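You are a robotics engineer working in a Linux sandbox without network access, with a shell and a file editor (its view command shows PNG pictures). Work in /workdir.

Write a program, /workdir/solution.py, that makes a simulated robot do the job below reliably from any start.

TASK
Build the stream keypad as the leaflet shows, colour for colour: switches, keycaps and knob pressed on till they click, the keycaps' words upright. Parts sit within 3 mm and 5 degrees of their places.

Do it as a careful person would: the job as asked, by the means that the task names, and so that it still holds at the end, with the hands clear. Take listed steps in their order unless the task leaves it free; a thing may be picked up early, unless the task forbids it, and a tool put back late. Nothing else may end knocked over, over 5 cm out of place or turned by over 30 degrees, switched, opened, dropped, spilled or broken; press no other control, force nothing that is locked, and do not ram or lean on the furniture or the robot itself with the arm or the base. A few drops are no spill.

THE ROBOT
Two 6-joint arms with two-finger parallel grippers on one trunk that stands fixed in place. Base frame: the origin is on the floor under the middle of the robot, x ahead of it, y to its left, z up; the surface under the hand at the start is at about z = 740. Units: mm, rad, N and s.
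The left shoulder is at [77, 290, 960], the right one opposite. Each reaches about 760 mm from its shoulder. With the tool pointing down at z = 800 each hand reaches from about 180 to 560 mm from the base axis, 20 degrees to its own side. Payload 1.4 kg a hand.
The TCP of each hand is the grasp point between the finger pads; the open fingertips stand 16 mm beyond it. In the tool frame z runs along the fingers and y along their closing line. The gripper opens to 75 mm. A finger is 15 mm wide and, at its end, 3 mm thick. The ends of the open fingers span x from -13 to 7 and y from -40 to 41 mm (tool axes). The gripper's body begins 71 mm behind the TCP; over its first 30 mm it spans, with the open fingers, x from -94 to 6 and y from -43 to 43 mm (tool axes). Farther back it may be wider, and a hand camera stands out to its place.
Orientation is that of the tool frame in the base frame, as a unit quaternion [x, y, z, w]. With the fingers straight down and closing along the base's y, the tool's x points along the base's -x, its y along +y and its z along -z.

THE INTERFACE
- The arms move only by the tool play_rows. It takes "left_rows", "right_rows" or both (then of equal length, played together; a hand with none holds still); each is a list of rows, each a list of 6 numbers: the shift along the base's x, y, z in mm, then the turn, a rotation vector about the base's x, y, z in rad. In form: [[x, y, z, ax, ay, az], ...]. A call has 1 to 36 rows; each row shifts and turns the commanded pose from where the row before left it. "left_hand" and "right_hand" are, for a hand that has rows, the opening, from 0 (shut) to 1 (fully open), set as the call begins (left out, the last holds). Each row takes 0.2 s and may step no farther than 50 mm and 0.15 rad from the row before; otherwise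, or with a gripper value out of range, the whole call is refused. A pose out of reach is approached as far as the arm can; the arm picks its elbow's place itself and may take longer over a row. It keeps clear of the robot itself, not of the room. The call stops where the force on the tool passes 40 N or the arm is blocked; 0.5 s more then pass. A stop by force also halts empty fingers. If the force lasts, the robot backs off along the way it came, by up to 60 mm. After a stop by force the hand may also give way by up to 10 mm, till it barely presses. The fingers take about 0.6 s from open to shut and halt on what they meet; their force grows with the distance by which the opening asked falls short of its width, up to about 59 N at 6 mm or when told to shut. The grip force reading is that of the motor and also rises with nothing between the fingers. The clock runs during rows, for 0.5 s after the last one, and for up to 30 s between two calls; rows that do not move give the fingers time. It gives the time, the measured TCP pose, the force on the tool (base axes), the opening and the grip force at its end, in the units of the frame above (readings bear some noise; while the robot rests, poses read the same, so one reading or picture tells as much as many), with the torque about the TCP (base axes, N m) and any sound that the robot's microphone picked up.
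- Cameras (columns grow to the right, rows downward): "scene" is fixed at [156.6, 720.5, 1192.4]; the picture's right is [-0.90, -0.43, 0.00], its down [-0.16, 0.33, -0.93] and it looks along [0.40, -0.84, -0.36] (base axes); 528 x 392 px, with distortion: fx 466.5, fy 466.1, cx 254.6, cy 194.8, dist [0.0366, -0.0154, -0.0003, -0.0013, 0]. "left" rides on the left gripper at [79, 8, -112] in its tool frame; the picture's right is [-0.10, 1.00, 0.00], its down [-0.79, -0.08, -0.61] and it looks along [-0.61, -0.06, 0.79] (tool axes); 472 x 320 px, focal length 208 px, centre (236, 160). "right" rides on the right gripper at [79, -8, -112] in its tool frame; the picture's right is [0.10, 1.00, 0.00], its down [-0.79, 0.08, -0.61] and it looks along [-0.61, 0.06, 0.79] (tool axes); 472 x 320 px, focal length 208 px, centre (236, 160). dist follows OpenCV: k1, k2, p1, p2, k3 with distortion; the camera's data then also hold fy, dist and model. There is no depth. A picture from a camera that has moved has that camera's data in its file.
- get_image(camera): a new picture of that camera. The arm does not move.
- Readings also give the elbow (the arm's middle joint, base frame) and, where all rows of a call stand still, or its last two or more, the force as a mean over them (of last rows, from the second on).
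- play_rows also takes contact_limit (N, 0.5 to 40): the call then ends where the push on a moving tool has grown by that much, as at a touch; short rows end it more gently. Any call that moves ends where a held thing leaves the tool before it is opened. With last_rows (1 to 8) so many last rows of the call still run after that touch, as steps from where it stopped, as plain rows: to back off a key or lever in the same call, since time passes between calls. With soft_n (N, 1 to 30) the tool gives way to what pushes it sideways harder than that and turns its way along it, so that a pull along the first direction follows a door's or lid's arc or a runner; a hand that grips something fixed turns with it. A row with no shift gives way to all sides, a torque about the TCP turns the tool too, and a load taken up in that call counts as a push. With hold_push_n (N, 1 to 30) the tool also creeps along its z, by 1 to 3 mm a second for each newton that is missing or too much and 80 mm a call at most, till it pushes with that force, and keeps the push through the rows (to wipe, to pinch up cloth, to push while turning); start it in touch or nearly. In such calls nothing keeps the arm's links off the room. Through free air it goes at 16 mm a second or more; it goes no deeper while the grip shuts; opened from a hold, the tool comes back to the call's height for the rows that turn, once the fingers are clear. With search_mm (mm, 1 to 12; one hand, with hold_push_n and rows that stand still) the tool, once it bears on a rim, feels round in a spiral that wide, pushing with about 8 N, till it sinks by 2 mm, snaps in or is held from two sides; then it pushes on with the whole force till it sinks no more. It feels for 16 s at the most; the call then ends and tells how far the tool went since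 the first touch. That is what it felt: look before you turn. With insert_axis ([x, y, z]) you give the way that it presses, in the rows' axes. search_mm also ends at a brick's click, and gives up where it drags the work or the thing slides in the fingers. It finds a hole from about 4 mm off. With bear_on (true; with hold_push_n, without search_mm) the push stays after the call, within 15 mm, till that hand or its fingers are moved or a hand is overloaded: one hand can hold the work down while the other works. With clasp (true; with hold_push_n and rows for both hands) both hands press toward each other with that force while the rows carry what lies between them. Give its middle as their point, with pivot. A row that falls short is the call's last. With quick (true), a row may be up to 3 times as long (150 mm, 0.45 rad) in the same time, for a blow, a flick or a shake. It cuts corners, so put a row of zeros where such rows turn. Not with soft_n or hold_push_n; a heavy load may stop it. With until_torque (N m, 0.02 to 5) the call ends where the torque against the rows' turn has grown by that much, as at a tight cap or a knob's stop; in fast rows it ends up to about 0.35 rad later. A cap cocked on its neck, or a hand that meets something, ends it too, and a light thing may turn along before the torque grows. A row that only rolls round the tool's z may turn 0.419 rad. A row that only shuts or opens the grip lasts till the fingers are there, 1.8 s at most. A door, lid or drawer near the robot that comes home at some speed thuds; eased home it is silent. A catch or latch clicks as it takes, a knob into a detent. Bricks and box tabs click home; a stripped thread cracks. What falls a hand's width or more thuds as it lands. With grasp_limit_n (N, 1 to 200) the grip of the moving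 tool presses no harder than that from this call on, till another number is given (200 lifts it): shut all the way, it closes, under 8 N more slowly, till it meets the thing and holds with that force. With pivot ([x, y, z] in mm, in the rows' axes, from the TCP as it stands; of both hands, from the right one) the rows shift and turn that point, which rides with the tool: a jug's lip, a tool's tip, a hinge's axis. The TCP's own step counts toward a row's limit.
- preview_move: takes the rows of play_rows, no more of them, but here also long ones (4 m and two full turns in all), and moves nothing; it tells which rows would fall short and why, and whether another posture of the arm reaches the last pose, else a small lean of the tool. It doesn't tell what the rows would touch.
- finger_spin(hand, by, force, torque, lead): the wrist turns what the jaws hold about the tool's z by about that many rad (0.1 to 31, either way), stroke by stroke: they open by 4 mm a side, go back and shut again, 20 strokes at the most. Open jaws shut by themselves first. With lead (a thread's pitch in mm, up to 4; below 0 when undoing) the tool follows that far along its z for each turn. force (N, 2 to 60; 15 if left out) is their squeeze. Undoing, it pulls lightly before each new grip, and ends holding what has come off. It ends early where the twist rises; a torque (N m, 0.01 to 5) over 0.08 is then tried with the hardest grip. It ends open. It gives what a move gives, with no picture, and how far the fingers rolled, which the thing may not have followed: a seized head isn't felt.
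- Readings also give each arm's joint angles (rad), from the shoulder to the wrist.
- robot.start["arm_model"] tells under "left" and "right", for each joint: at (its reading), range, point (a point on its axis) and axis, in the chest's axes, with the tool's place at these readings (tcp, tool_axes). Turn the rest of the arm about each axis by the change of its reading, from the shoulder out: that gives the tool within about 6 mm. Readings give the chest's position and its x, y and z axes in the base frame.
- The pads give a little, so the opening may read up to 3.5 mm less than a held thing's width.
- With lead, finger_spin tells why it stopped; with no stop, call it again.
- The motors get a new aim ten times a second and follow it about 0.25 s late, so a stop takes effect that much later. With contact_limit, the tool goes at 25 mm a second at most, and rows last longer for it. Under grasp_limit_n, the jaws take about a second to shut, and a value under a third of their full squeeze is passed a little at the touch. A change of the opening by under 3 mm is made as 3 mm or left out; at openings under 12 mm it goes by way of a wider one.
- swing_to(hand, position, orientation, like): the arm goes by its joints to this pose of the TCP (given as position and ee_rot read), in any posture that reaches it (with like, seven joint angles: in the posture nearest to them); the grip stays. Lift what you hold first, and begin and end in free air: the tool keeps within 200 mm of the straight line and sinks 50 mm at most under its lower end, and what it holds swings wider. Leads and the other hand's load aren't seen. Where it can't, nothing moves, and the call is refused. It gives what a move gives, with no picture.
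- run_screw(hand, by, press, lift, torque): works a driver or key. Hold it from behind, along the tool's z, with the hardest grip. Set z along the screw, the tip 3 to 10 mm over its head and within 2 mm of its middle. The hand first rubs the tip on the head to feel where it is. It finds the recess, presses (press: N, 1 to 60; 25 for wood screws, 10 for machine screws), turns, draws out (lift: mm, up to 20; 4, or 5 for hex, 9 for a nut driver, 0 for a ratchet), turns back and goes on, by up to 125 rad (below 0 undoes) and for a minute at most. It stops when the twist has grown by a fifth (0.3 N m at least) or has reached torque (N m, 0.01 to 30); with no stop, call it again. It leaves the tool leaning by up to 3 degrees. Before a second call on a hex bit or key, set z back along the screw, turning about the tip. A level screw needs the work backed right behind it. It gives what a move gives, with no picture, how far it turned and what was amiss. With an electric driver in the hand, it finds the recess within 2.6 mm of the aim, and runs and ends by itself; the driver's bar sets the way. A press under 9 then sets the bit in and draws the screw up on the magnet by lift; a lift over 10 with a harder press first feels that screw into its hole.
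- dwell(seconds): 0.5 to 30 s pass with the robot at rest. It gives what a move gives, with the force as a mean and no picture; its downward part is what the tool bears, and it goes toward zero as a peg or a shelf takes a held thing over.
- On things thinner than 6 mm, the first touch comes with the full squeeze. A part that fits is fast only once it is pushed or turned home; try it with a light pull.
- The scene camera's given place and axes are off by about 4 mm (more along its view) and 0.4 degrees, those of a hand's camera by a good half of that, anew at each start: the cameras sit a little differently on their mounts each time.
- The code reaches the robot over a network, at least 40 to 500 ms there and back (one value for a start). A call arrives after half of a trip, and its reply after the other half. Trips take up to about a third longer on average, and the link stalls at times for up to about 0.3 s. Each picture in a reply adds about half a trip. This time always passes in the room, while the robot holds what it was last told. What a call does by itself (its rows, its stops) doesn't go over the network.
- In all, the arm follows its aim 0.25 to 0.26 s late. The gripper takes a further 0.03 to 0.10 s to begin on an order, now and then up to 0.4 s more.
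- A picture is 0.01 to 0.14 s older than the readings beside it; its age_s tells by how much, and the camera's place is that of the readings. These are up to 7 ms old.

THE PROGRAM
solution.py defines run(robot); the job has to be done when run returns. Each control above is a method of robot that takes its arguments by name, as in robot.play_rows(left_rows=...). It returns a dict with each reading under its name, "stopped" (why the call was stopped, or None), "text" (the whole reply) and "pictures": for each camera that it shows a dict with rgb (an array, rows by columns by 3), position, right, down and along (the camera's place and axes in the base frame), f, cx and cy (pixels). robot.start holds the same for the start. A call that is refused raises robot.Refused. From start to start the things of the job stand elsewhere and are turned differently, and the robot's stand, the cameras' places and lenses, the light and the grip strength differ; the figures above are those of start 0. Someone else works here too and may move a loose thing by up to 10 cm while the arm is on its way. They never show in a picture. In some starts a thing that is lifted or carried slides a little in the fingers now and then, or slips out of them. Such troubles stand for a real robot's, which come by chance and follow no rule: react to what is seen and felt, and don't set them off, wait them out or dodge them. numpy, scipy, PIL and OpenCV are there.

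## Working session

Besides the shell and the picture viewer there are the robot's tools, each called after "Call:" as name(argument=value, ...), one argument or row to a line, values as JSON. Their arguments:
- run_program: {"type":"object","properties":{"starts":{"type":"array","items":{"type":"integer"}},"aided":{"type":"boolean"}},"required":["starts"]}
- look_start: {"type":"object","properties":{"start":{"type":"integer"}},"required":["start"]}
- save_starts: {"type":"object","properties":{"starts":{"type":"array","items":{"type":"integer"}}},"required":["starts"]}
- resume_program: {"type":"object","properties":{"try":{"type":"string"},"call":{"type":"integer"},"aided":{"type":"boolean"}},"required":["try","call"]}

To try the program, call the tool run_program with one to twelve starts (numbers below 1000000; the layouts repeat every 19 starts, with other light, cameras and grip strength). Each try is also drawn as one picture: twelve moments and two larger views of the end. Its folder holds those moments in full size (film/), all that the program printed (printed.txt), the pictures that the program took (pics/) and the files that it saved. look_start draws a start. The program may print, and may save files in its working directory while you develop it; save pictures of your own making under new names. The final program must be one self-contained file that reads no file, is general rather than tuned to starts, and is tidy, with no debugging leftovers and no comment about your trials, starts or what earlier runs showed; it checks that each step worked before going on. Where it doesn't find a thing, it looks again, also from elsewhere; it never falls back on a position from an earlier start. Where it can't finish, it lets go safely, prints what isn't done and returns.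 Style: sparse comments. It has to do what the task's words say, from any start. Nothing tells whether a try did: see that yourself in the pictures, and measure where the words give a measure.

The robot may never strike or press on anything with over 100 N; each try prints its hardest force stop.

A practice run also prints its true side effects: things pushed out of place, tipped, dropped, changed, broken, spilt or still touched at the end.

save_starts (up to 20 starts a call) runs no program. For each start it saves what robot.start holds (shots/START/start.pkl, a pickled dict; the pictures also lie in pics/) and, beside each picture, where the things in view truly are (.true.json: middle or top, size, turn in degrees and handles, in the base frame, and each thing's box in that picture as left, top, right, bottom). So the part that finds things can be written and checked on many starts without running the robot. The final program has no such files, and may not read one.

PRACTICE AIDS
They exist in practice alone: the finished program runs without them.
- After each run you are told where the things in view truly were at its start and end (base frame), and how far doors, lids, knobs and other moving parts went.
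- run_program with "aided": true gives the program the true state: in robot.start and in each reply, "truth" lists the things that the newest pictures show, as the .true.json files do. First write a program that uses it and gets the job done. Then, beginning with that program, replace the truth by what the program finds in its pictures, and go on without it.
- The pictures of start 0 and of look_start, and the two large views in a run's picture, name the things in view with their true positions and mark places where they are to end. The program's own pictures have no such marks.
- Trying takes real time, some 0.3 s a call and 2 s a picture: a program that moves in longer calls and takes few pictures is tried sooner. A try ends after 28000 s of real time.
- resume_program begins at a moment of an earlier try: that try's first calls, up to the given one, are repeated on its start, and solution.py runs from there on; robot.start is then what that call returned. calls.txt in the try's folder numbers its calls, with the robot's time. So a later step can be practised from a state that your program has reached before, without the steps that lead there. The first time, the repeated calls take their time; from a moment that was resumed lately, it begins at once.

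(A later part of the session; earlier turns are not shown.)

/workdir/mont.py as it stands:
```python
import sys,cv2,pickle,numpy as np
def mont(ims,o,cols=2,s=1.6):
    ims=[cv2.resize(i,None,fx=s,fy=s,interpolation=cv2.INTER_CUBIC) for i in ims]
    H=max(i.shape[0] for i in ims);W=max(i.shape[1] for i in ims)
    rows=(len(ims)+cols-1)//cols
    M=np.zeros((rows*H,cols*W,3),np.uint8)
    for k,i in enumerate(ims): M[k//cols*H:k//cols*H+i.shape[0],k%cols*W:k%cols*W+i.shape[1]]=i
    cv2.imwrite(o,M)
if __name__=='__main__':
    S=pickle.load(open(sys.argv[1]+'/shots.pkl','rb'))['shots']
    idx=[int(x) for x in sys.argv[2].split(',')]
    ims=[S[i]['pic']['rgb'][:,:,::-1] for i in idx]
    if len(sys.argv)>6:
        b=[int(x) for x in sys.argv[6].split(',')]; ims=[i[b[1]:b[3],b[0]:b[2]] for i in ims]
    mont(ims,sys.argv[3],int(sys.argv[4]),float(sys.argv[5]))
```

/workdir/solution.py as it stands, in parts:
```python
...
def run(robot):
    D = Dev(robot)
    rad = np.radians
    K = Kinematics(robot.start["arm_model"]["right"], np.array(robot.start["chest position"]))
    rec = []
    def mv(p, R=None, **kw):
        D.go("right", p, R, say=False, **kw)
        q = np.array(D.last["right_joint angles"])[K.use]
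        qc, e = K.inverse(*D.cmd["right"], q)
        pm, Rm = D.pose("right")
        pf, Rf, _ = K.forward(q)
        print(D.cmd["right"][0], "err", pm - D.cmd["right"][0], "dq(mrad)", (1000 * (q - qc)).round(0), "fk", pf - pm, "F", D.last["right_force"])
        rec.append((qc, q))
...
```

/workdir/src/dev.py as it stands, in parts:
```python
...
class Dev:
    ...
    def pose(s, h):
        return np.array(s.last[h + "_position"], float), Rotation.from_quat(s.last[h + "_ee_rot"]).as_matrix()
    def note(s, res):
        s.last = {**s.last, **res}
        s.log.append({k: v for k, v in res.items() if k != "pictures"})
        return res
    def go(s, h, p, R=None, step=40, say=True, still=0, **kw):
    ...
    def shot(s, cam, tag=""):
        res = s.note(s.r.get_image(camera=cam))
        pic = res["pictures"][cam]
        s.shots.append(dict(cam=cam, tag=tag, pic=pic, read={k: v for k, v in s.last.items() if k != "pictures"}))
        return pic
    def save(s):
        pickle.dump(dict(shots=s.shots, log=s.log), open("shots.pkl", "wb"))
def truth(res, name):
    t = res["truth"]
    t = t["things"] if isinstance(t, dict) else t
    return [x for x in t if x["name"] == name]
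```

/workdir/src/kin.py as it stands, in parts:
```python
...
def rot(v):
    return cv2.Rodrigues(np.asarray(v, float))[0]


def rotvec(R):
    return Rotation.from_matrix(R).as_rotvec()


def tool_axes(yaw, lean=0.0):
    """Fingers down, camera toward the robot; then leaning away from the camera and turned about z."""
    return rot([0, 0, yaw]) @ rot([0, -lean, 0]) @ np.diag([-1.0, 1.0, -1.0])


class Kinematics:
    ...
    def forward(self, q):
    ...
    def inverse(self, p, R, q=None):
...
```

```bash
cd /workdir; cat $(ls -d runs/* | tail -1)/printed.txt
```

```text
[ 400. -150.  830.] err [-8.7 -0.5  2.3] dq(mrad) [  8. -15.  19.  18.   5.  15.] fk [-0.48 -0.24  0.1 ] F [-3.5, -1.1, -0.6]
[ 400. -150.  830.] err [-5.   0.5  3.1] dq(mrad) [  8. -15.  12.   9.   5.  10.] fk [0.03 0.22 0.22] F [-2.9, -0.3, 0.0]
[ 403. -150.  830.] err [-3.4  2.1  4.8] dq(mrad) [ 10. -22.  14.   2.   5.  13.] fk [-0.07  0.02  0.34] F [-4.1, -0.6, 0.8]
[ 406. -150.  830.] err [-2.2  3.1  3.8] dq(mrad) [ 10. -18.  11.  -3.   5.  12.] fk [ 0.2  -0.14  0.36] F [-4.2, -1.6, 0.6]
[ 409. -150.  830.] err [-2.1  3.2  3.8] dq(mrad) [ 11. -20.  14.  -5.   5.  13.] fk [-0.1  -0.04  0.26] F [-4.7, -0.7, -0.3]
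[ 412. -150.  830.] err [-0.6  2.6  4.5] dq(mrad) [  8. -20.  11.  -5.   5.  10.] fk [-0.07  0.06  0.36] F [-4.1, -1.2, 0.4]
[ 415. -150.  830.] err [-1.2  2.6  3.3] dq(mrad) [  9. -16.  12.  -7.   5.  11.] fk [-0.22  0.02 -0.15] F [-4.6, -1.1, 0.8]
[ 418. -150.  830.] err [-1.2  2.6  3.9] dq(mrad) [  8. -20.  14.  -7.   5.  10.] fk [-0.16 -0.17  0.36] F [-5.4, -2.3, 0.3]
[ 415. -150.  830.] err [2.3 2.8 4.3] dq(mrad) [  8.  -7. -10.   3.   5.   8.] fk [0.19 0.78 0.49] F [0.1, 0.4, 0.1]
[ 412. -150.  830.] err [1.6 1.7 1.8] dq(mrad) [  5.   3. -15.  11.   5.   6.] fk [-0.1   0.39  0.43] F [1.4, 0.9, 0.3]
[ 409. -150.  830.] err [ 0.5  0.5 -1.5] dq(mrad) [  3.  13. -16.  13.   5.   4.] fk [-0.15 -0.    0.24] F [3.3, 1.3, 0.2]
[ 406. -150.  830.] err [ 0.  -0.1 -5. ] dq(mrad) [  1.  24. -18.  11.   5.   1.] fk [ 0.21 -0.21  0.31] F [3.0, 1.9, -0.5]
[ 403. -150.  830.] err [-1.2 -1.2 -8.5] dq(mrad) [  1.  32. -16.   9.   5.  -1.] fk [0.37 0.14 0.58] F [3.2, 2.0, -1.0]
[ 400. -150.  830.] err [-0.6 -1.5 -7.3] dq(mrad) [ -0.  30. -17.  11.   5.  -4.] fk [0.03 0.17 0.43] F [4.6, 2.1, -0.7]
[ 400. -147.  830.] err [-1.3 -3.7 -7.6] dq(mrad) [-5. 26. -9.  9.  3. -9.] fk [-0.    0.32  0.57] F [3.1, 0.4, -0.2]
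[ 400. -144.  830.] err [-2.8 -3.6 -7.5] dq(mrad) [-4. 22. -2.  6.  3. -9.] fk [0.29 0.24 0.47] F [1.5, -0.1, -1.2]
[ 400. -141.  830.] err [-3.9 -4.3 -7.4] dq(mrad) [ -3.  18.   5.   5.   3. -10.] fk [-0.13  0.34  0.46] F [0.0, -0.2, -1.3]
[ 400. -138.  830.] err [-4.7 -4.9 -7.1] dq(mrad) [ -5.  14.  12.   2.   3. -10.] fk [-0.12 -0.08  0.16] F [0.3, -0.5, -1.7]
[ 400. -135.  830.] err [-4.1 -3.9 -6.1] dq(mrad) [-2.  9. 14. -1.  3. -9.] fk [-0.58 -0.09  0.07] F [-1.2, -1.1, -0.8]
[ 400. -132.  830.] err [-2.3 -3.9 -4.6] dq(mrad) [-4.  5. 12. -4.  3. -9.] fk [-0.38  0.11  0.25] F [-1.6, -1.8, -1.4]
[ 400. -135.  830.] err [-2.  -1.2 -4.4] dq(mrad) [ 2.  9.  4. -1.  3. -2.] fk [-0.2   0.21  0.24] F [-0.8, -0.8, 0.4]
[ 400. -138.  830.] err [-1.5  0.6 -4.4] dq(mrad) [ 4. 14. -3.  2.  3.  2.] fk [-0.05 -0.03  0.24] F [0.6, 0.2, -0.5]
[ 400. -141.  830.] err [-1.1  3.1 -4.3] dq(mrad) [  9.  18. -11.   5.   3.   9.] fk [-0.13 -0.21  0.14] F [2.5, 1.5, -0.8]
[ 400. -144.  830.] err [ 0.3  2.9 -4.5] dq(mrad) [  7.  22. -16.   6.   3.  10.] fk [-0.11  0.1   0.06] F [3.7, 1.5, -0.8]
[ 400. -147.  830.] err [-2.5  2.  -6.8] dq(mrad) [  8.  24. -10.   9.   3.  10.] fk [-0.21  0.08  0.65] F [3.3, 1.9, -0.9]
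[ 400. -150.  830.] err [-2.   2.9 -6.6] dq(mrad) [ 10.  28. -16.  11.   5.  12.] fk [-0.14 -0.16  0.23] F [4.1, 1.5, -1.0]
[ 400. -150.  833.] err [-2.7  2.1 -8.6] dq(mrad) [10. 27. -7.  2.  5. 10.] fk [-0.07  0.29  0.25] F [2.6, 2.3, -0.8]
[ 400. -150.  836.] err [ -2.9   2.  -10.9] dq(mrad) [10. 30. -1. -6.  5. 10.] fk [-0.07  0.32  0.34] F [1.6, 1.7, -2.0]
[ 400. -150.  839.] err [ -3.9   1.5 -10.9] dq(mrad) [ 8. 27.  4. -6.  5. 10.] fk [-0.12 -0.4   0.25] F [1.7, 0.9, -1.9]
[ 400. -150.  842.] err [ -5.9   0.7 -13.4] dq(mrad) [ 8. 32. 10. -7.  5. 10.] fk [-0.12 -0.4   0.18] F [0.4, 0.2, -1.7]
[ 400. -150.  845.] err [ -6.9   0.2 -13.5] dq(mrad) [ 8. 31. 11. -6.  5. 10.] fk [ 0.3  -0.13  0.29] F [0.2, 0.9, -2.0]
[ 400. -150.  848.] err [ -6.2   0.4 -12.9] dq(mrad) [ 8. 28. 12. -6.  5. 10.] fk [-0.24 -0.27  0.52] F [-0.3, 0.4, -2.4]
[ 400. -150.  845.] err [-6.1  0.4 -9.9] dq(mrad) [ 8. 24.  6.  4.  5. 10.] fk [-0.34 -0.27  0.52] F [0.9, 0.4, -0.9]
[ 400. -150.  842.] err [-5.6  0.8 -7.2] dq(mrad) [ 8. 22.  1. 11.  3. 10.] fk [-0.53 -0.18  0.01] F [0.3, 0.9, 0.1]
[ 400. -150.  839.] err [-3.5  1.7 -4.7] dq(mrad) [ 8. 17. -5. 10.  3. 10.] fk [-0.18 -0.11 -0.01] F [1.5, 1.9, -1.1]
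[ 400. -150.  836.] err [-1.9  1.9 -2. ] dq(mrad) [  8.  13. -11.  13.   5.  10.] fk [-0.1   0.01 -0.06] F [1.9, 1.1, -0.3]
[ 400. -150.  833.] err [0.3 2.8 0. ] dq(mrad) [  8.   9. -14.  11.   3.  10.] fk [-0.38  0.23  0.07] F [1.2, 1.2, -0.2]
[ 400. -150.  830.] err [-0.1  2.7  1.1] dq(mrad) [  8.   4. -12.  12.   3.  10.] fk [-0.16  0.26  0.25] F [1.9, 1.0, 0.6]
dither
Traceback (most recent call last):
  File "solution.py", line 130, in run
    D.note(robot.play_rows(right_rows=rows)); D.cmd["right"] = (pp, RR)
           ~~~~~~~~~~~~~~~^^^^^^^^^^^^^^^^^
Refused: row 3 steps farther than a row can; nothing moved
```

```bash
cd /workdir; cat >> src/dev.py <<'E'
import builtins
_out = open("out.txt", "w")
def print(*a):
    builtins.print(*a, file=_out, flush=True)
E
cat > e3.py <<'E'
def run(robot):
    D = Dev(robot)
    rad = np.radians
    K = Kinematics(robot.start["arm_model"]["right"], np.array(robot.start["chest position"]))
    def rep(tag):
        q = np.array(D.last["right_joint angles"])[K.use]
        qc, e = K.inverse(*D.cmd["right"], q)
        pm, Rm = D.pose("right")
        print(tag, "err", pm - D.cmd["right"][0], "dq(mrad)", (1000 * (q - qc)).round(0), "F", D.last["right_force"])
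    def dither(q0, amp, n=16, per=2):
        rows = []
        pp, RR = D.cmd["right"]
        for i in range(n + 1):
            a = (1 - i / n) * (-1) ** (i // per)
            p1, R1, _ = K.forward(q0 + a * amp)
            rows.append([float(x) for x in np.r_[p1 - pp, rotvec(R1 @ RR.T)]])
            pp, RR = p1, R1
        D.note(robot.play_rows(right_rows=rows)); D.cmd["right"] = (pp, RR)
    D.go("left", [200, 420, 950])
    R0 = tool_axes(0, 0)
    p = np.array([400, -150, 830.0])
    D.go("right", p, R0)
    q0, _ = K.inverse(p, R0)
    amp = np.array([.014, .038, .026, -.016, .01, .018])
    rng = np.random.default_rng(0)
    for n, per in ((16, 2), (32, 2), (24, 1), (24, 3)):
        for r in range(4):
            dither(q0 + rng.normal(0, .006, 6), amp, n, per); rep((n, per))
    def look(p, yaw, lean, tag, **kw):
        D.go("right", p, tool_axes(rad(yaw), rad(lean)), **kw); D.shot("right", tag)
    look([480, -50, 900], 0, 0, "case")
    look([560, -20, 860], 0, 20, "case")
    look([560, -20, 820], 0, 20, "case")
    look([590, -50, 810], 0, 35, "case")
    look([590, 30, 810], 0, 40, "case")
    look([650, -20, 820], 0, 45, "case")
    look([680, -50, 810], 0, 45, "plate")
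    look([680, -100, 880], 0, 55, "leaflet")
    look([680, -30, 900], 0, 55, "leaflet")
    look([560, -30, 850], 0, 20, "")
    look([550, -20, 830], 70, 20, "case")
    look([600, -20, 820], 90, 35, "plate")
    look([450, -50, 850], 0, 0, "")
    look([350, -56, 790], 0, 30, "sw")
    look([360, -56, 775], 0, 40, "sw")
    look([320, -122, 775], 0, 40, "sw")
    look([320, 13, 775], 0, 40, "cap")
    look([320, 13, 820], 0, 20, "cap")
    look([440, -200, 800], 0, 20, "cap")
    look([520, -189, 790], 0, 40, "knob")
    D.save()
E
cat src/kin.py src/dev.py e3.py > solution.py
```

```text
(no output)
```

Call:
run_program(
  starts=[4],
  aided=true,
)

```text
start 4: the program ran to its end; ended at 123 s after 58 calls; force stops 0; side effects: none; picture: runs/005_start4/film.png
truly, at the start (base frame, mm): keypad case middle [527.0, 30.0, 766.0], turned -90.0 degrees; switch plate middle [617.0, 30.0, 759.0], turned -90.0 degrees; keypad switch middle [439.0, -204.0, 757.0], turned -138.0 degrees; stream keycap middle [267.0, 13.0, 745.0], turned -77.0 degrees; keypad switch middle [349.0, 193.0, 748.0], turned 176.0 degrees; stream keycap middle [367.0, -178.0, 754.0], turned -142.0 degrees; keypad switch middle [292.0, 58.0, 748.0], turned 21.0 degrees; stream keycap middle [383.0, 257.0, 754.0], turned 34.0 degrees; keypad switch middle [271.0, -122.0, 748.0], turned -12.0 degrees; stream keycap middle [377.0, -222.0, 754.0], turned -45.0 degrees; keypad switch middle [484.0, 234.0, 757.0], turned -130.0 degrees; stream keycap middle [306.0, 131.0, 745.0], turned 69.0 degrees; keypad switch middle [309.0, -56.0, 748.0], turned -164.0 degrees; stream keycap middle [262.0, 151.0, 745.0], turned 0.0 degrees; volume knob middle [482.0, -189.0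, 757.0], turned -52.0 degrees; keypad work board middle [522.0, 30.0, 748.0], turned -90.0 degrees
truly, at the end (base frame, mm): keypad case middle [527.0, 30.0, 766.0], turned -90.0 degrees; switch plate middle [617.0, 30.0, 759.0], turned -90.0 degrees; keypad switch middle [439.0, -204.0, 757.0], turned -138.0 degrees; stream keycap middle [267.0, 13.0, 745.0], turned -77.0 degrees; keypad switch middle [349.0, 193.0, 748.0], turned 176.0 degrees; stream keycap middle [367.0, -178.0, 754.0], turned -142.0 degrees; keypad switch middle [292.0, 58.0, 748.0], turned 21.0 degrees; stream keycap middle [383.0, 257.0, 754.0], turned 34.0 degrees; keypad switch middle [271.0, -122.0, 748.0], turned -12.0 degrees; stream keycap middle [377.0, -222.0, 754.0], turned -45.0 degrees; keypad switch middle [484.0, 234.0, 757.0], turned -130.0 degrees; stream keycap middle [306.0, 131.0, 745.0], turned 69.0 degrees; keypad switch middle [312.0, -50.0, 748.0], turned -163.0 degrees; stream keycap middle [262.0, 151.0, 745.0], turned 0.0 degrees; volume knob middle [482.0, -189.0, 757.0], turned -52.0 degrees; keypad work board middle [522.0, 30.0, 748.0], turned -90.0 degrees
```

```bash
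cd /workdir; R=$(ls -d runs/* | tail -1); head -18 $R/out.txt; python3 mont.py $R 2,4,6,8,10,11 v/a.png 2 1.7
```

```text
left t 2.4 to [200. 420. 950.] err [-7.4 -4.5 -1.8] [-0.    1.6   2.64] F [-1.3, 0.0, -1.4] w 75.0 None []
right t 4.0 to [ 400. -150.  830.] err [-11.6  -1.6   2.4] [-0.34  1.72 -0.34] F [-4.1, -1.2, -0.6] w 75.0 None []
(16, 2) err [-1.13 -0.86 -0.53] dq(mrad) [-1.  1.  1.  4.  1.  1.] F [0.7, -0.3, 0.8]
(16, 2) err [-0.82 -0.38 -0.66] dq(mrad) [0. 1. 2. 2. 2. 3.] F [-0.7, -0.6, -0.8]
(16, 2) err [-0.89 -0.48 -0.08] dq(mrad) [-0. -1.  2.  2.  1.  4.] F [-1.0, -0.6, 0.0]
(16, 2) err [-0.64 -0.03  0.03] dq(mrad) [ 1. -2.  2.  1.  2.  3.] F [-0.1, -0.3, 0.2]
(32, 2) err [ 0.11  0.06 -0.48] dq(mrad) [ 2.  2. -3.  3.  1.  4.] F [1.5, 0.6, -0.6]
(32, 2) err [-1.61 -0.73 -0.34] dq(mrad) [2. 1. 2. 5. 2. 3.] F [-0.5, 0.0, 0.2]
(32, 2) err [-0.84 -1.62 -0.79] dq(mrad) [-0.  3. -1.  7.  4. -1.] F [-0.4, -0.2, -0.1]
(32, 2) err [ 0.04 -0.95  0.06] dq(mrad) [-1.  2. -4.  6.  1.  0.] F [0.5, -0.3, -0.7]
(24, 1) err [-0.43 -2.53  0.38] dq(mrad) [-3. -1.  1.  7.  7.  4.] F [-0.3, 0.1, -0.5]
(24, 1) err [-0.68 -1.72 -1.47] dq(mrad) [1. 4. 1. 4. 7. 2.] F [-1.3, -0.3, -0.4]
(24, 1) err [-0.42 -1.14 -2.72] dq(mrad) [-2. 11. -7.  7.  0.  2.] F [2.1, 1.4, 0.9]
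(24, 1) err [-0.35 -2.17  0.96] dq(mrad) [-2. -1. -2. 10.  2. -2.] F [-3.2, -1.2, -0.1]
(24, 3) err [ 2.79 -0.61  1.04] dq(mrad) [ -3.   3. -11.   5.   4.  -1.] F [1.8, 0.6, -0.2]
(24, 3) err [ 0.67 -2.08 -0.65] dq(mrad) [-5.  8. -9.  8.  0. -2.] F [0.2, 0.7, 0.4]
(24, 3) err [ 1.53 -1.87 -0.53] dq(mrad) [ -4.   8. -11.   8.  -0.  -5.] F [1.1, 0.6, -0.3]
(24, 3) err [ 1.4  -2.41  0.44] dq(mrad) [-7.  4. -7.  8. -1. -3.] F [0.3, 0.6, 0.4]
```

View /workdir/v/a.png

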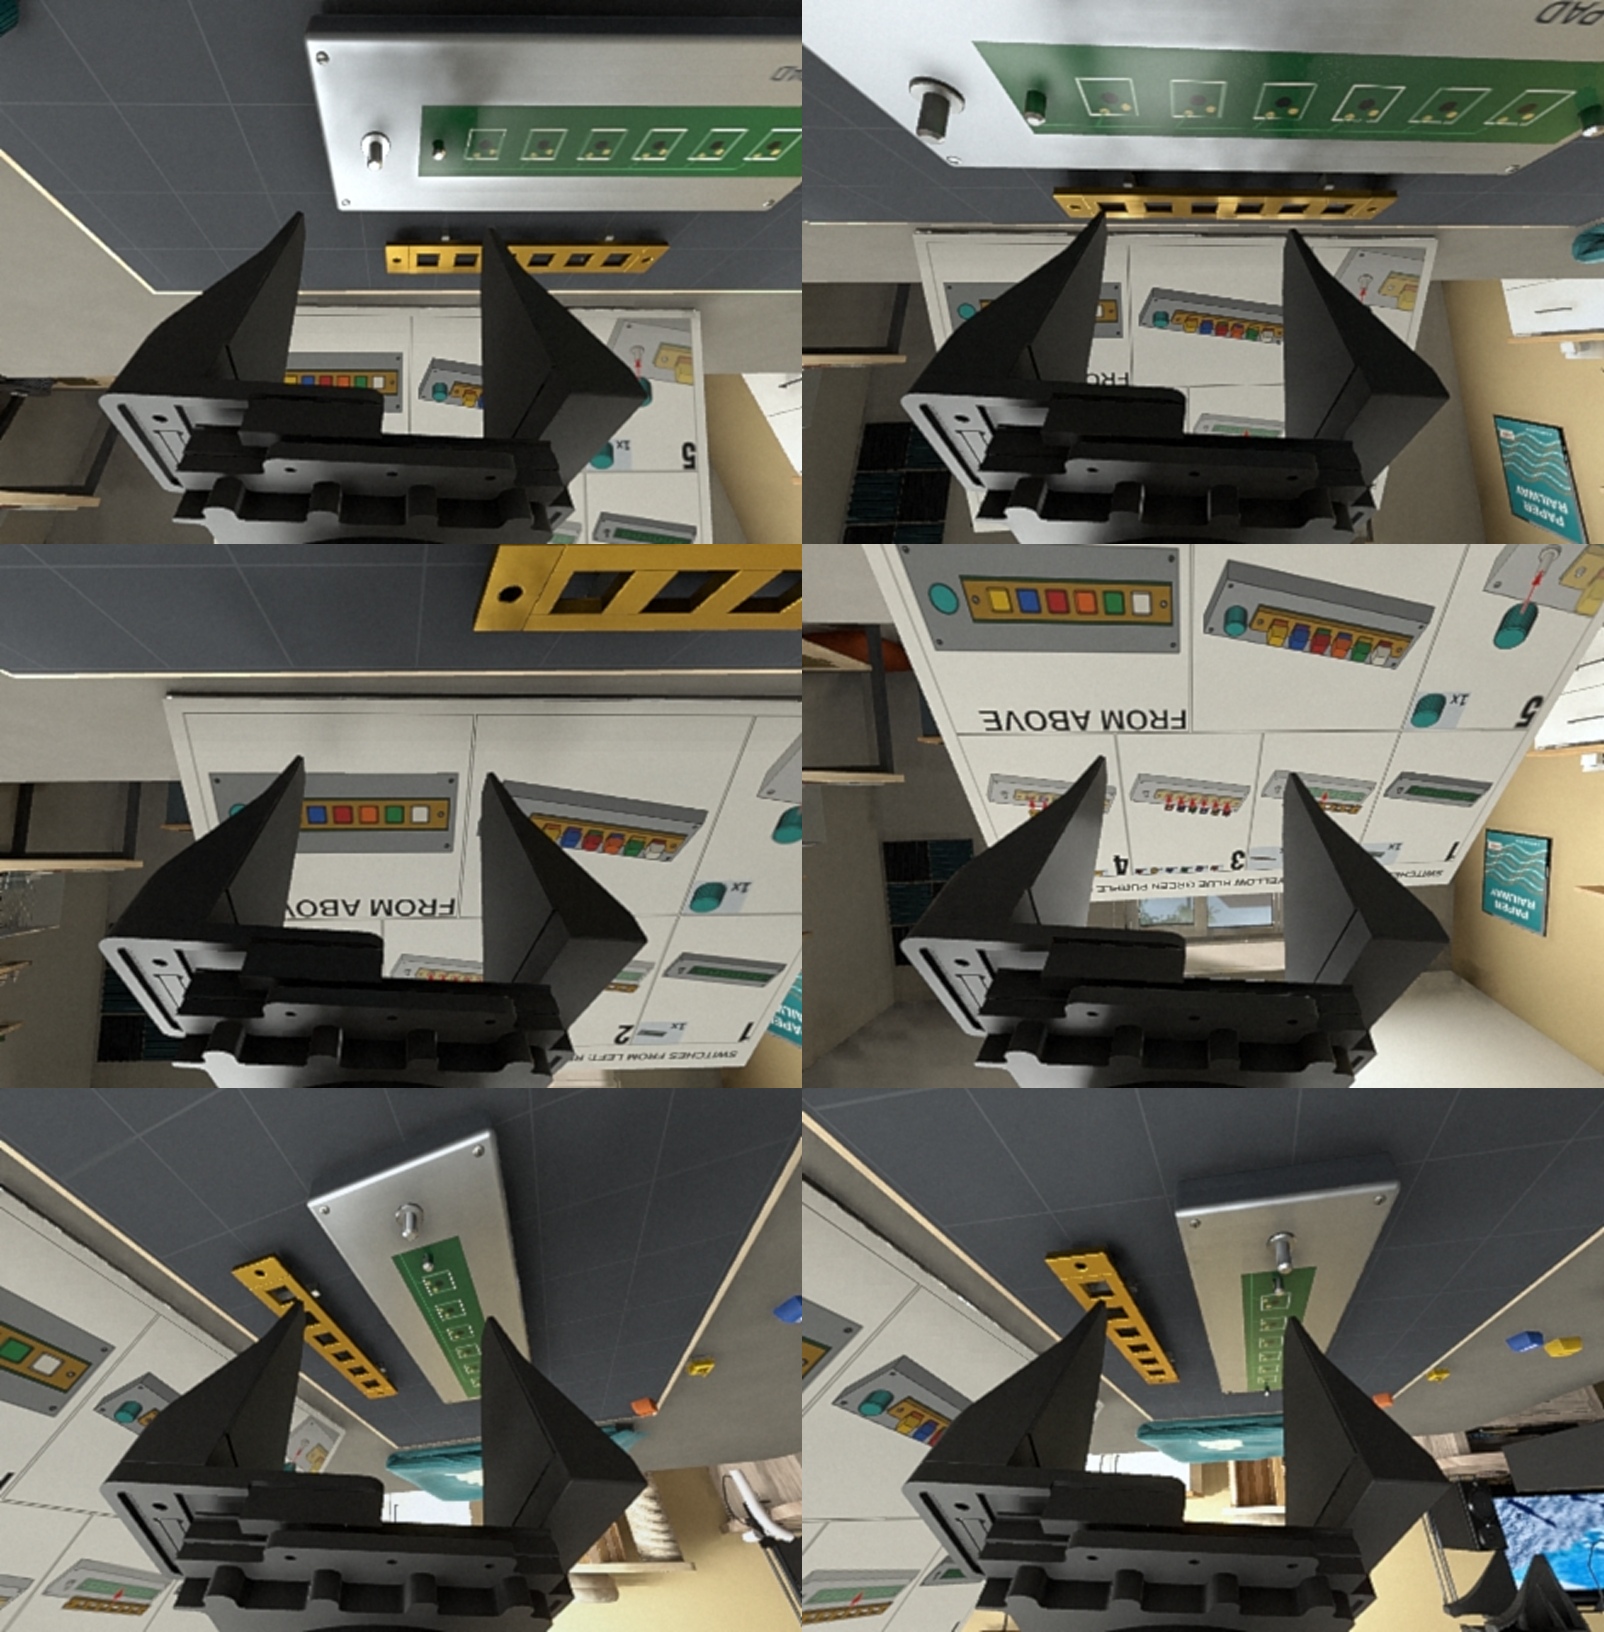

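```bash
cd /workdir; R=$(ls -d runs/* | tail -1); python3 mont.py $R 13,14,15,16,18,19 v/a.png 2 2.4 70,0,400,170; cat $R/calls.txt | cut -c1-150 | head -5
```

```text
1 2.4 s play_rows
2 4.0 s play_rows
3 7.9 s play_rows
4 11.9 s play_rows
5 15.9 s play_rows
```

View /workdir/v/a.png

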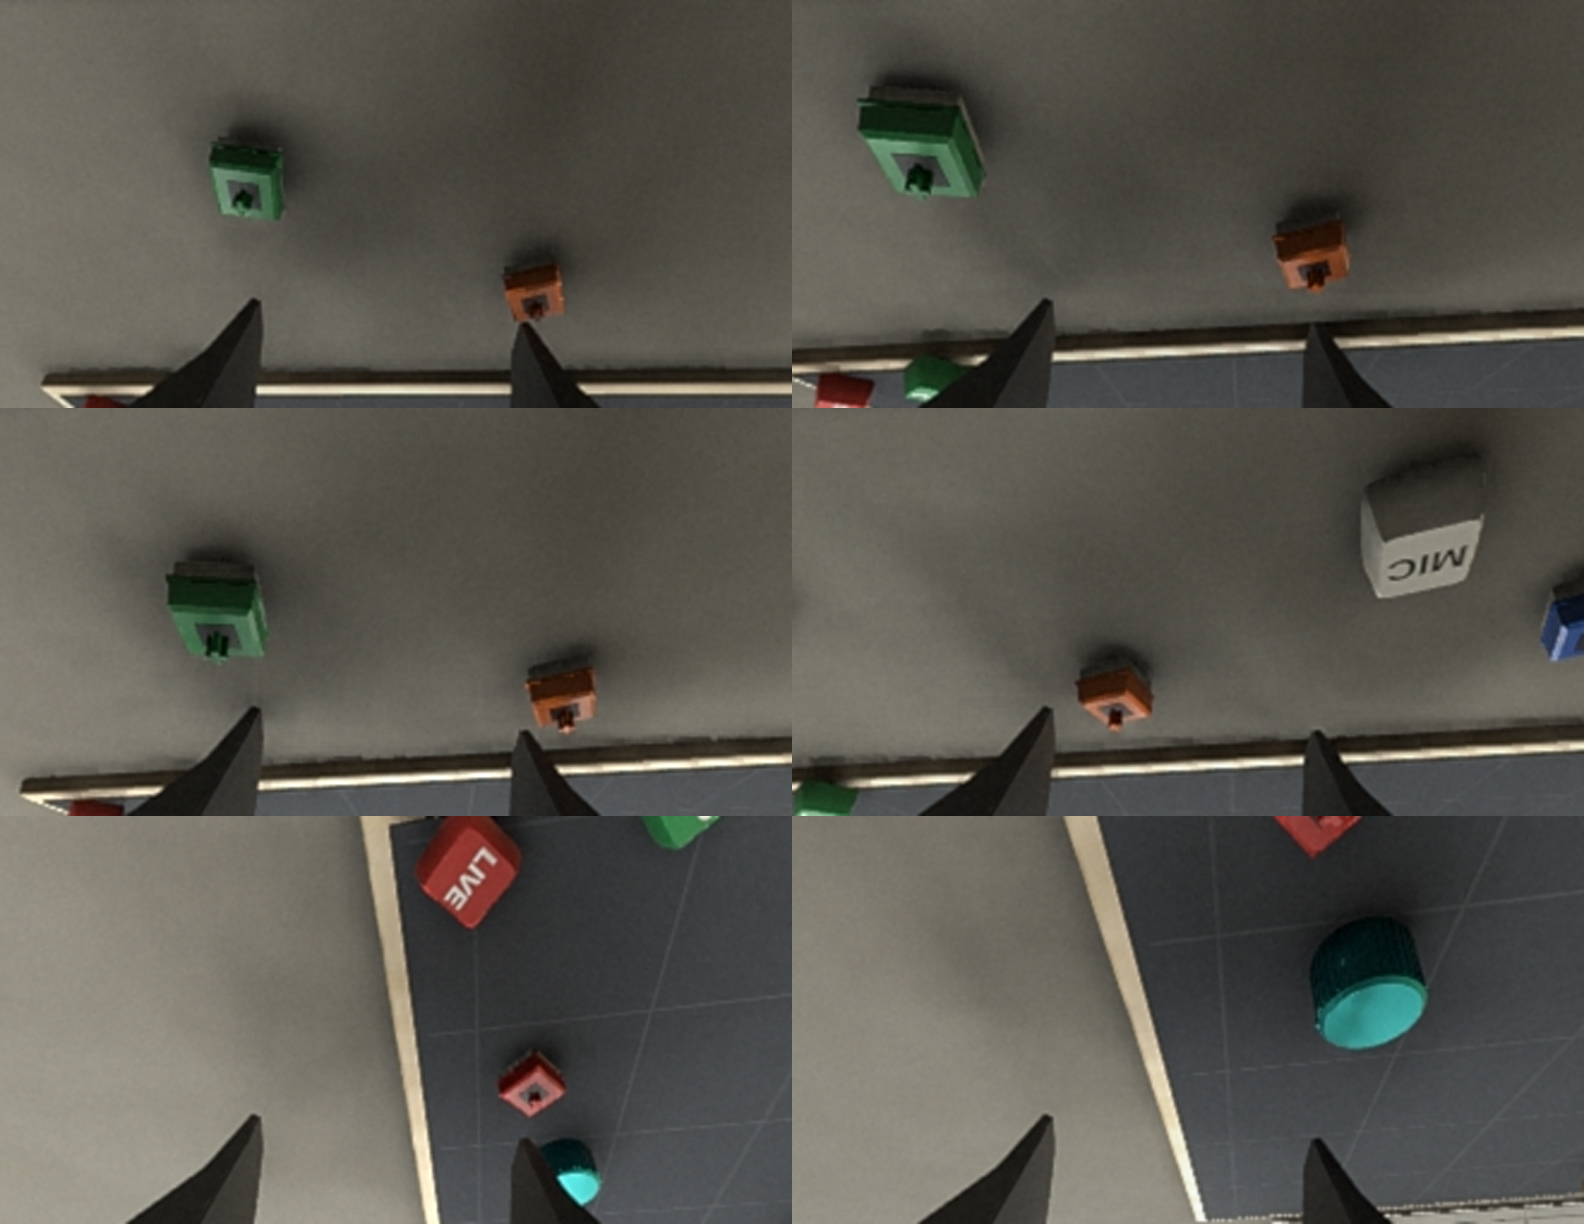

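```bash
cd /workdir; python3 -c "
import pickle,cv2,json,numpy as np
from mont import mont
def g(s,c,b): 
    return pickle.load(open(f'shots/{s}/start.pkl','rb'))['pictures'][c]['rgb'][b[1]:b[3],b[0]:b[2],::-1]
mont([g(11,'scene',(80,180,300,310)),g(11,'right',(150,130,370,260)),g(7,'scene',(130,220,350,350)),g(7,'left',(100,80,320,210))],'v/a.png',2,3.5)
print([t for t in json.load(open('shots/11/pics/000_scene.true.json'))['things'] if 'case' in t['name']])
"
```

```text
[{'name': 'keypad case', 'centre': [637.0, -21.0, 766.0], 'size': [220.0, 80.0, 34.0], 'yaw': 89.0, 'tilt': 0, 'foot_top_z': [749.0, 783.0], 'box': [145, 211, 235, 268]}]
```

View /workdir/v/a.png

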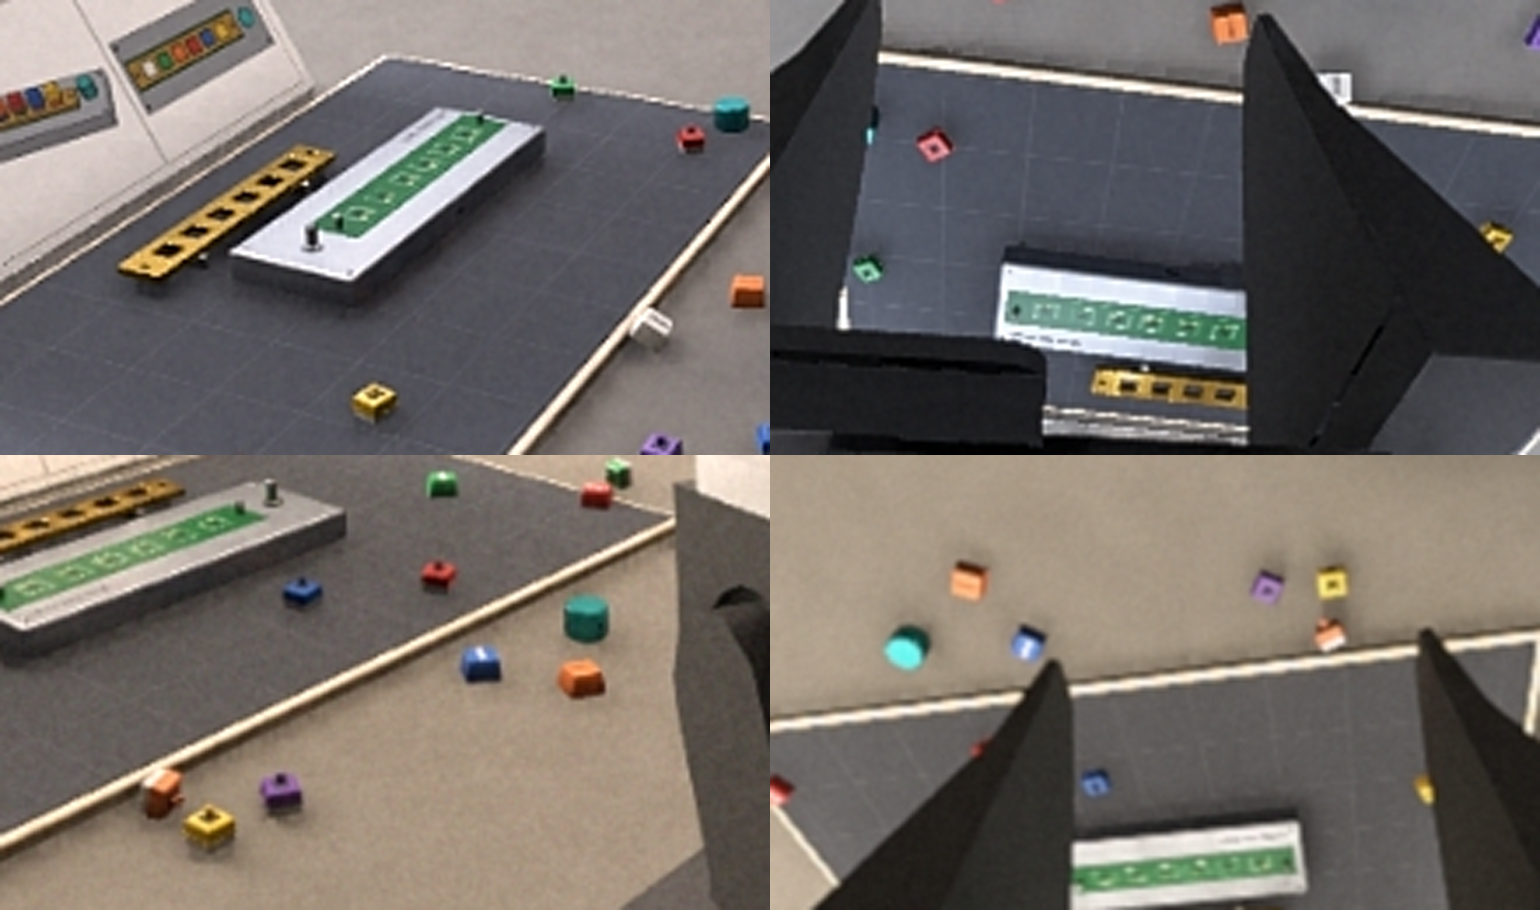

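```bash
cd /workdir; cat > src/cam.py <<'E'


class View:
    """A picture with the place of its camera: axes holds the picture's right, down and along as columns."""

    def __init__(self, pic):
        self.rgb = np.ascontiguousarray(pic["rgb"])
        self.size = np.array(self.rgb.shape[1::-1])
        self.f = np.array([pic["f"], pic.get("fy", pic["f"])], float)
        self.c = np.array([pic["cx"], pic["cy"]], float) - 0.5
        self.at = np.array(pic["position"], float)
        u, _, vt = np.linalg.svd(np.array([pic["right"], pic["down"], pic["along"]], float).T)
        self.axes = u @ vt

    def pixel(self, points):
        q = (np.asarray(points, float) - self.at) @ self.axes
        return q[..., :2] / np.maximum(q[..., 2:], 1.0) * self.f + self.c

    def ray(self, pixels):
        xy = (np.asarray(pixels, float) - self.c) / self.f
        return np.concatenate([xy, np.ones_like(xy[..., :1])], -1) @ self.axes.T

    def on_level(self, pixels, z):
        d = self.ray(pixels)
        return self.at + d * ((z - self.at[2]) / np.minimum(d[..., 2:], -1e-3))
E
cat > lib.py <<'E'
import pickle,sys,glob,json
for f in ['kin','cam']: exec(open(f'/workdir/src/{f}.py').read())
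from mont import mont
np.set_printoptions(precision=2,suppress=True,linewidth=170)
def shots(run):
    r=glob.glob(f'/workdir/runs/{int(run):03d}_*')[0]
    return pickle.load(open(r+'/shots.pkl','rb'))['shots']
def rectify(v,z,x0,x1,y0,y1,s=4):
    ys,xs=np.meshgrid(np.arange(y1,y0,-1/s),np.arange(x1,x0,-1/s))
    p=v.pixel(np.stack([xs,ys,xs*0+z],-1)).astype(np.float32)
    return cv2.remap(v.rgb,p[...,0],p[...,1],cv2.INTER_CUBIC)[:,:,::-1]
E
python3 -c "
from lib import *
S=shots(5)
mont([rectify(View(S[i]['pic']),767,470,650,-100,160,3) for i in (0,1,2,9)],'v/a.png',2,1)
"
```

```text
(no output)
```

View /workdir/v/a.png

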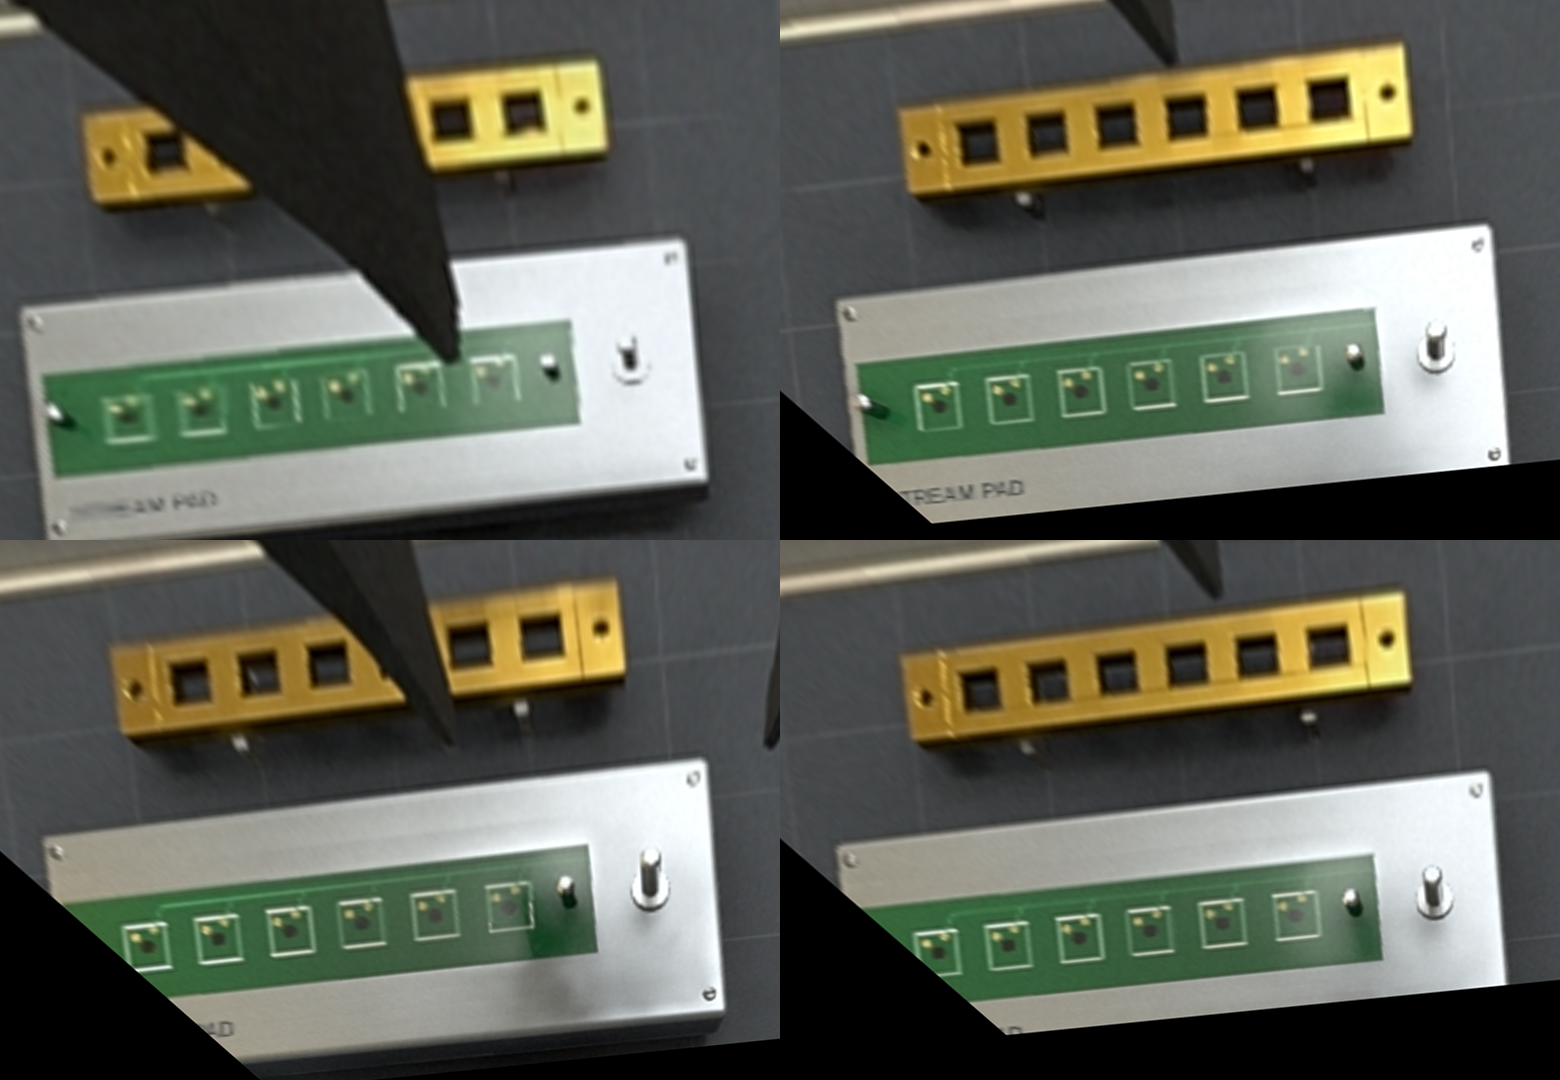

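```bash
cd /workdir; cat > fit0.py <<'E'
from lib import *
from scipy.optimize import least_squares
S=shots(5)
# rough hand-picked correspondences in the rectified picture of view 1, then rectify board level with the solved pose
def unrect(v,px,z=767,x1=650,y1=160,s=3):
    px=np.array(px,float); return v.pixel(np.stack([x1-px[:,1]/s,y1-px[:,0]/s,px[:,0]*0+z],-1))
v=View(S[0]['pic'])
uv=unrect(v,[(21,308),(685,238),(707,481),(43,376),(571,319),(580,422),(55,477)])
obj=np.array([(-110,40,0),(110,40,0),(110,-40,0),(-106,17,0),(70,17,0),(70,-17,0),(-106,-17,0)],float)
W=np.stack([527+obj[:,1],30-obj[:,0],obj[:,2]+767],-1)
def res(x):
    w=View(S[0]['pic']); w.at=w.at+x[:3]; w.axes=rot(x[3:])@w.axes
    return (w.pixel(W)-uv).ravel()
r=least_squares(res,np.zeros(6)); print(r.x[:3],np.degrees(r.x[3:]),r.fun)
v.at=v.at+r.x[:3]; v.axes=rot(r.x[3:])@v.axes
im=rectify(v,749,330,720,-280,340,2.5)
cv2.imwrite('v/a.png',np.clip(im.astype(float)*1.6,0,255).astype(np.uint8))
E
python3 fit0.py
```

```text
[2.17 5.14 0.54] [ 0.23  1.06 -5.8 ] [-0.45  0.23  0.36  0.22 -0.28  0.13  0.01  0.17  0.27 -0.16 -0.15 -0.31  0.26 -0.23]
```

View /workdir/v/a.png

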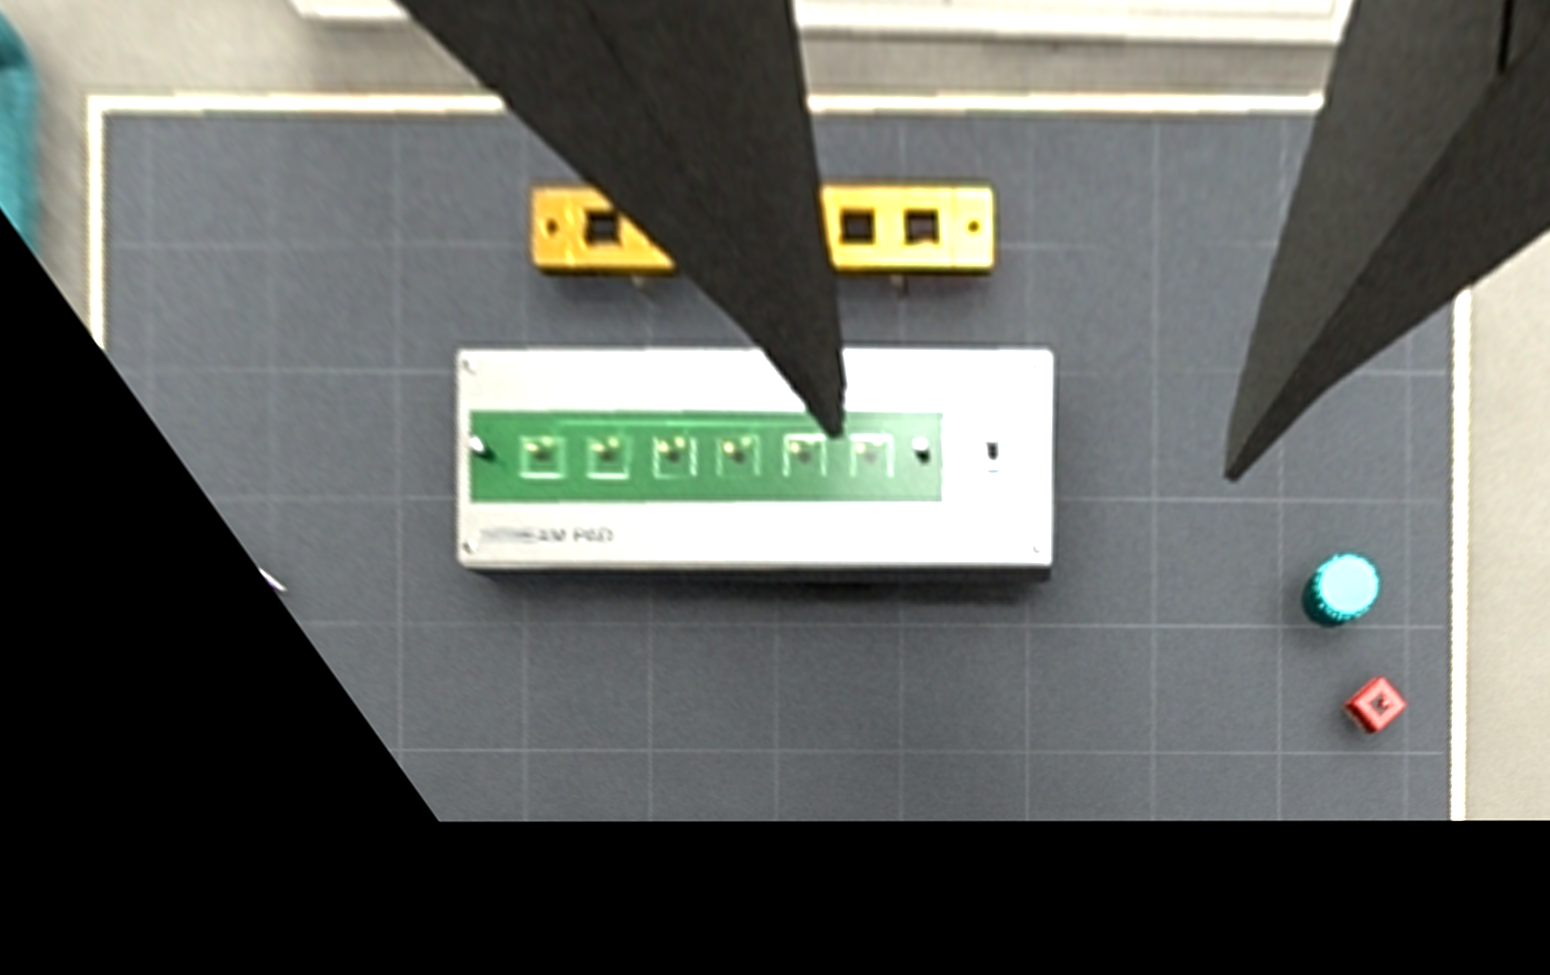

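```bash
cd /workdir; cat >> src/dev.py <<'E'
def dither(D, h, K, q0, n=16, per=2):
    amp = np.array([.014, .038, .026, -.016, .01, .018])
    rows = []
    pp, RR = D.cmd[h]
    for i in range(n + 1):
        a = (1 - i / n) * (-1) ** (i // per)
        p1, R1, _ = K.forward(q0 + a * amp)
        rows.append([float(x) for x in np.r_[p1 - pp, rotvec(R1 @ RR.T)]])
        pp, RR = p1, R1
    D.note(D.r.play_rows(**{h + "_rows": rows})); D.cmd[h] = (pp, RR)
E
cat > e4.py <<'E'
def run(robot):
    D = Dev(robot)
    rad = np.radians
    Ks = {h: Kinematics(robot.start["arm_model"][h], np.array(robot.start["chest position"])) for h in ("left", "right")}
    rng = np.random.default_rng(1)
    b = truth(robot.start, "keypad work board")[0]["centre"]
    for h, o, s in (("right", "left", -1), ("left", "right", 1)):
        D.go(o, [200, -s * 420, 950], tool_axes(0, 0))
        K = Ks[h]
        D.go(h, [260, s * 260, 860], tool_axes(0, rad(-20)))
        for w in (1, 0.6, 0.3, 0.0):
            D.go(h, [260, s * 260, 860], still=4, **{h + "_hand": w}); D.shot(h, "finger")
        D.go(h, [300, s * 200, 880], tool_axes(0, 0), **{h + "_hand": 1})
        n = 0
        while n < 12:
            p = np.array([b[0] + rng.uniform(-110, 40), b[1] + s * rng.uniform(-40, 220), rng.uniform(815, 900)])
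            R = tool_axes(rad(-s * rng.uniform(-40, 80)), rad(rng.uniform(-5, 35)))
            q, e = K.inverse(p, R)
            if e > 0.5 or q[2] < 0.45: continue
            D.go(h, p, R)
            D.shot(h, "plain")
            if n % 2 == 0:
                dither(D, h, K, q); D.shot(h, "dither")
            n += 1
        D.go(h, [300, s * 250, 950], tool_axes(0, 0))
    D.save()
E
cat src/kin.py src/dev.py e4.py > solution.py
```

```text
(no output)
```

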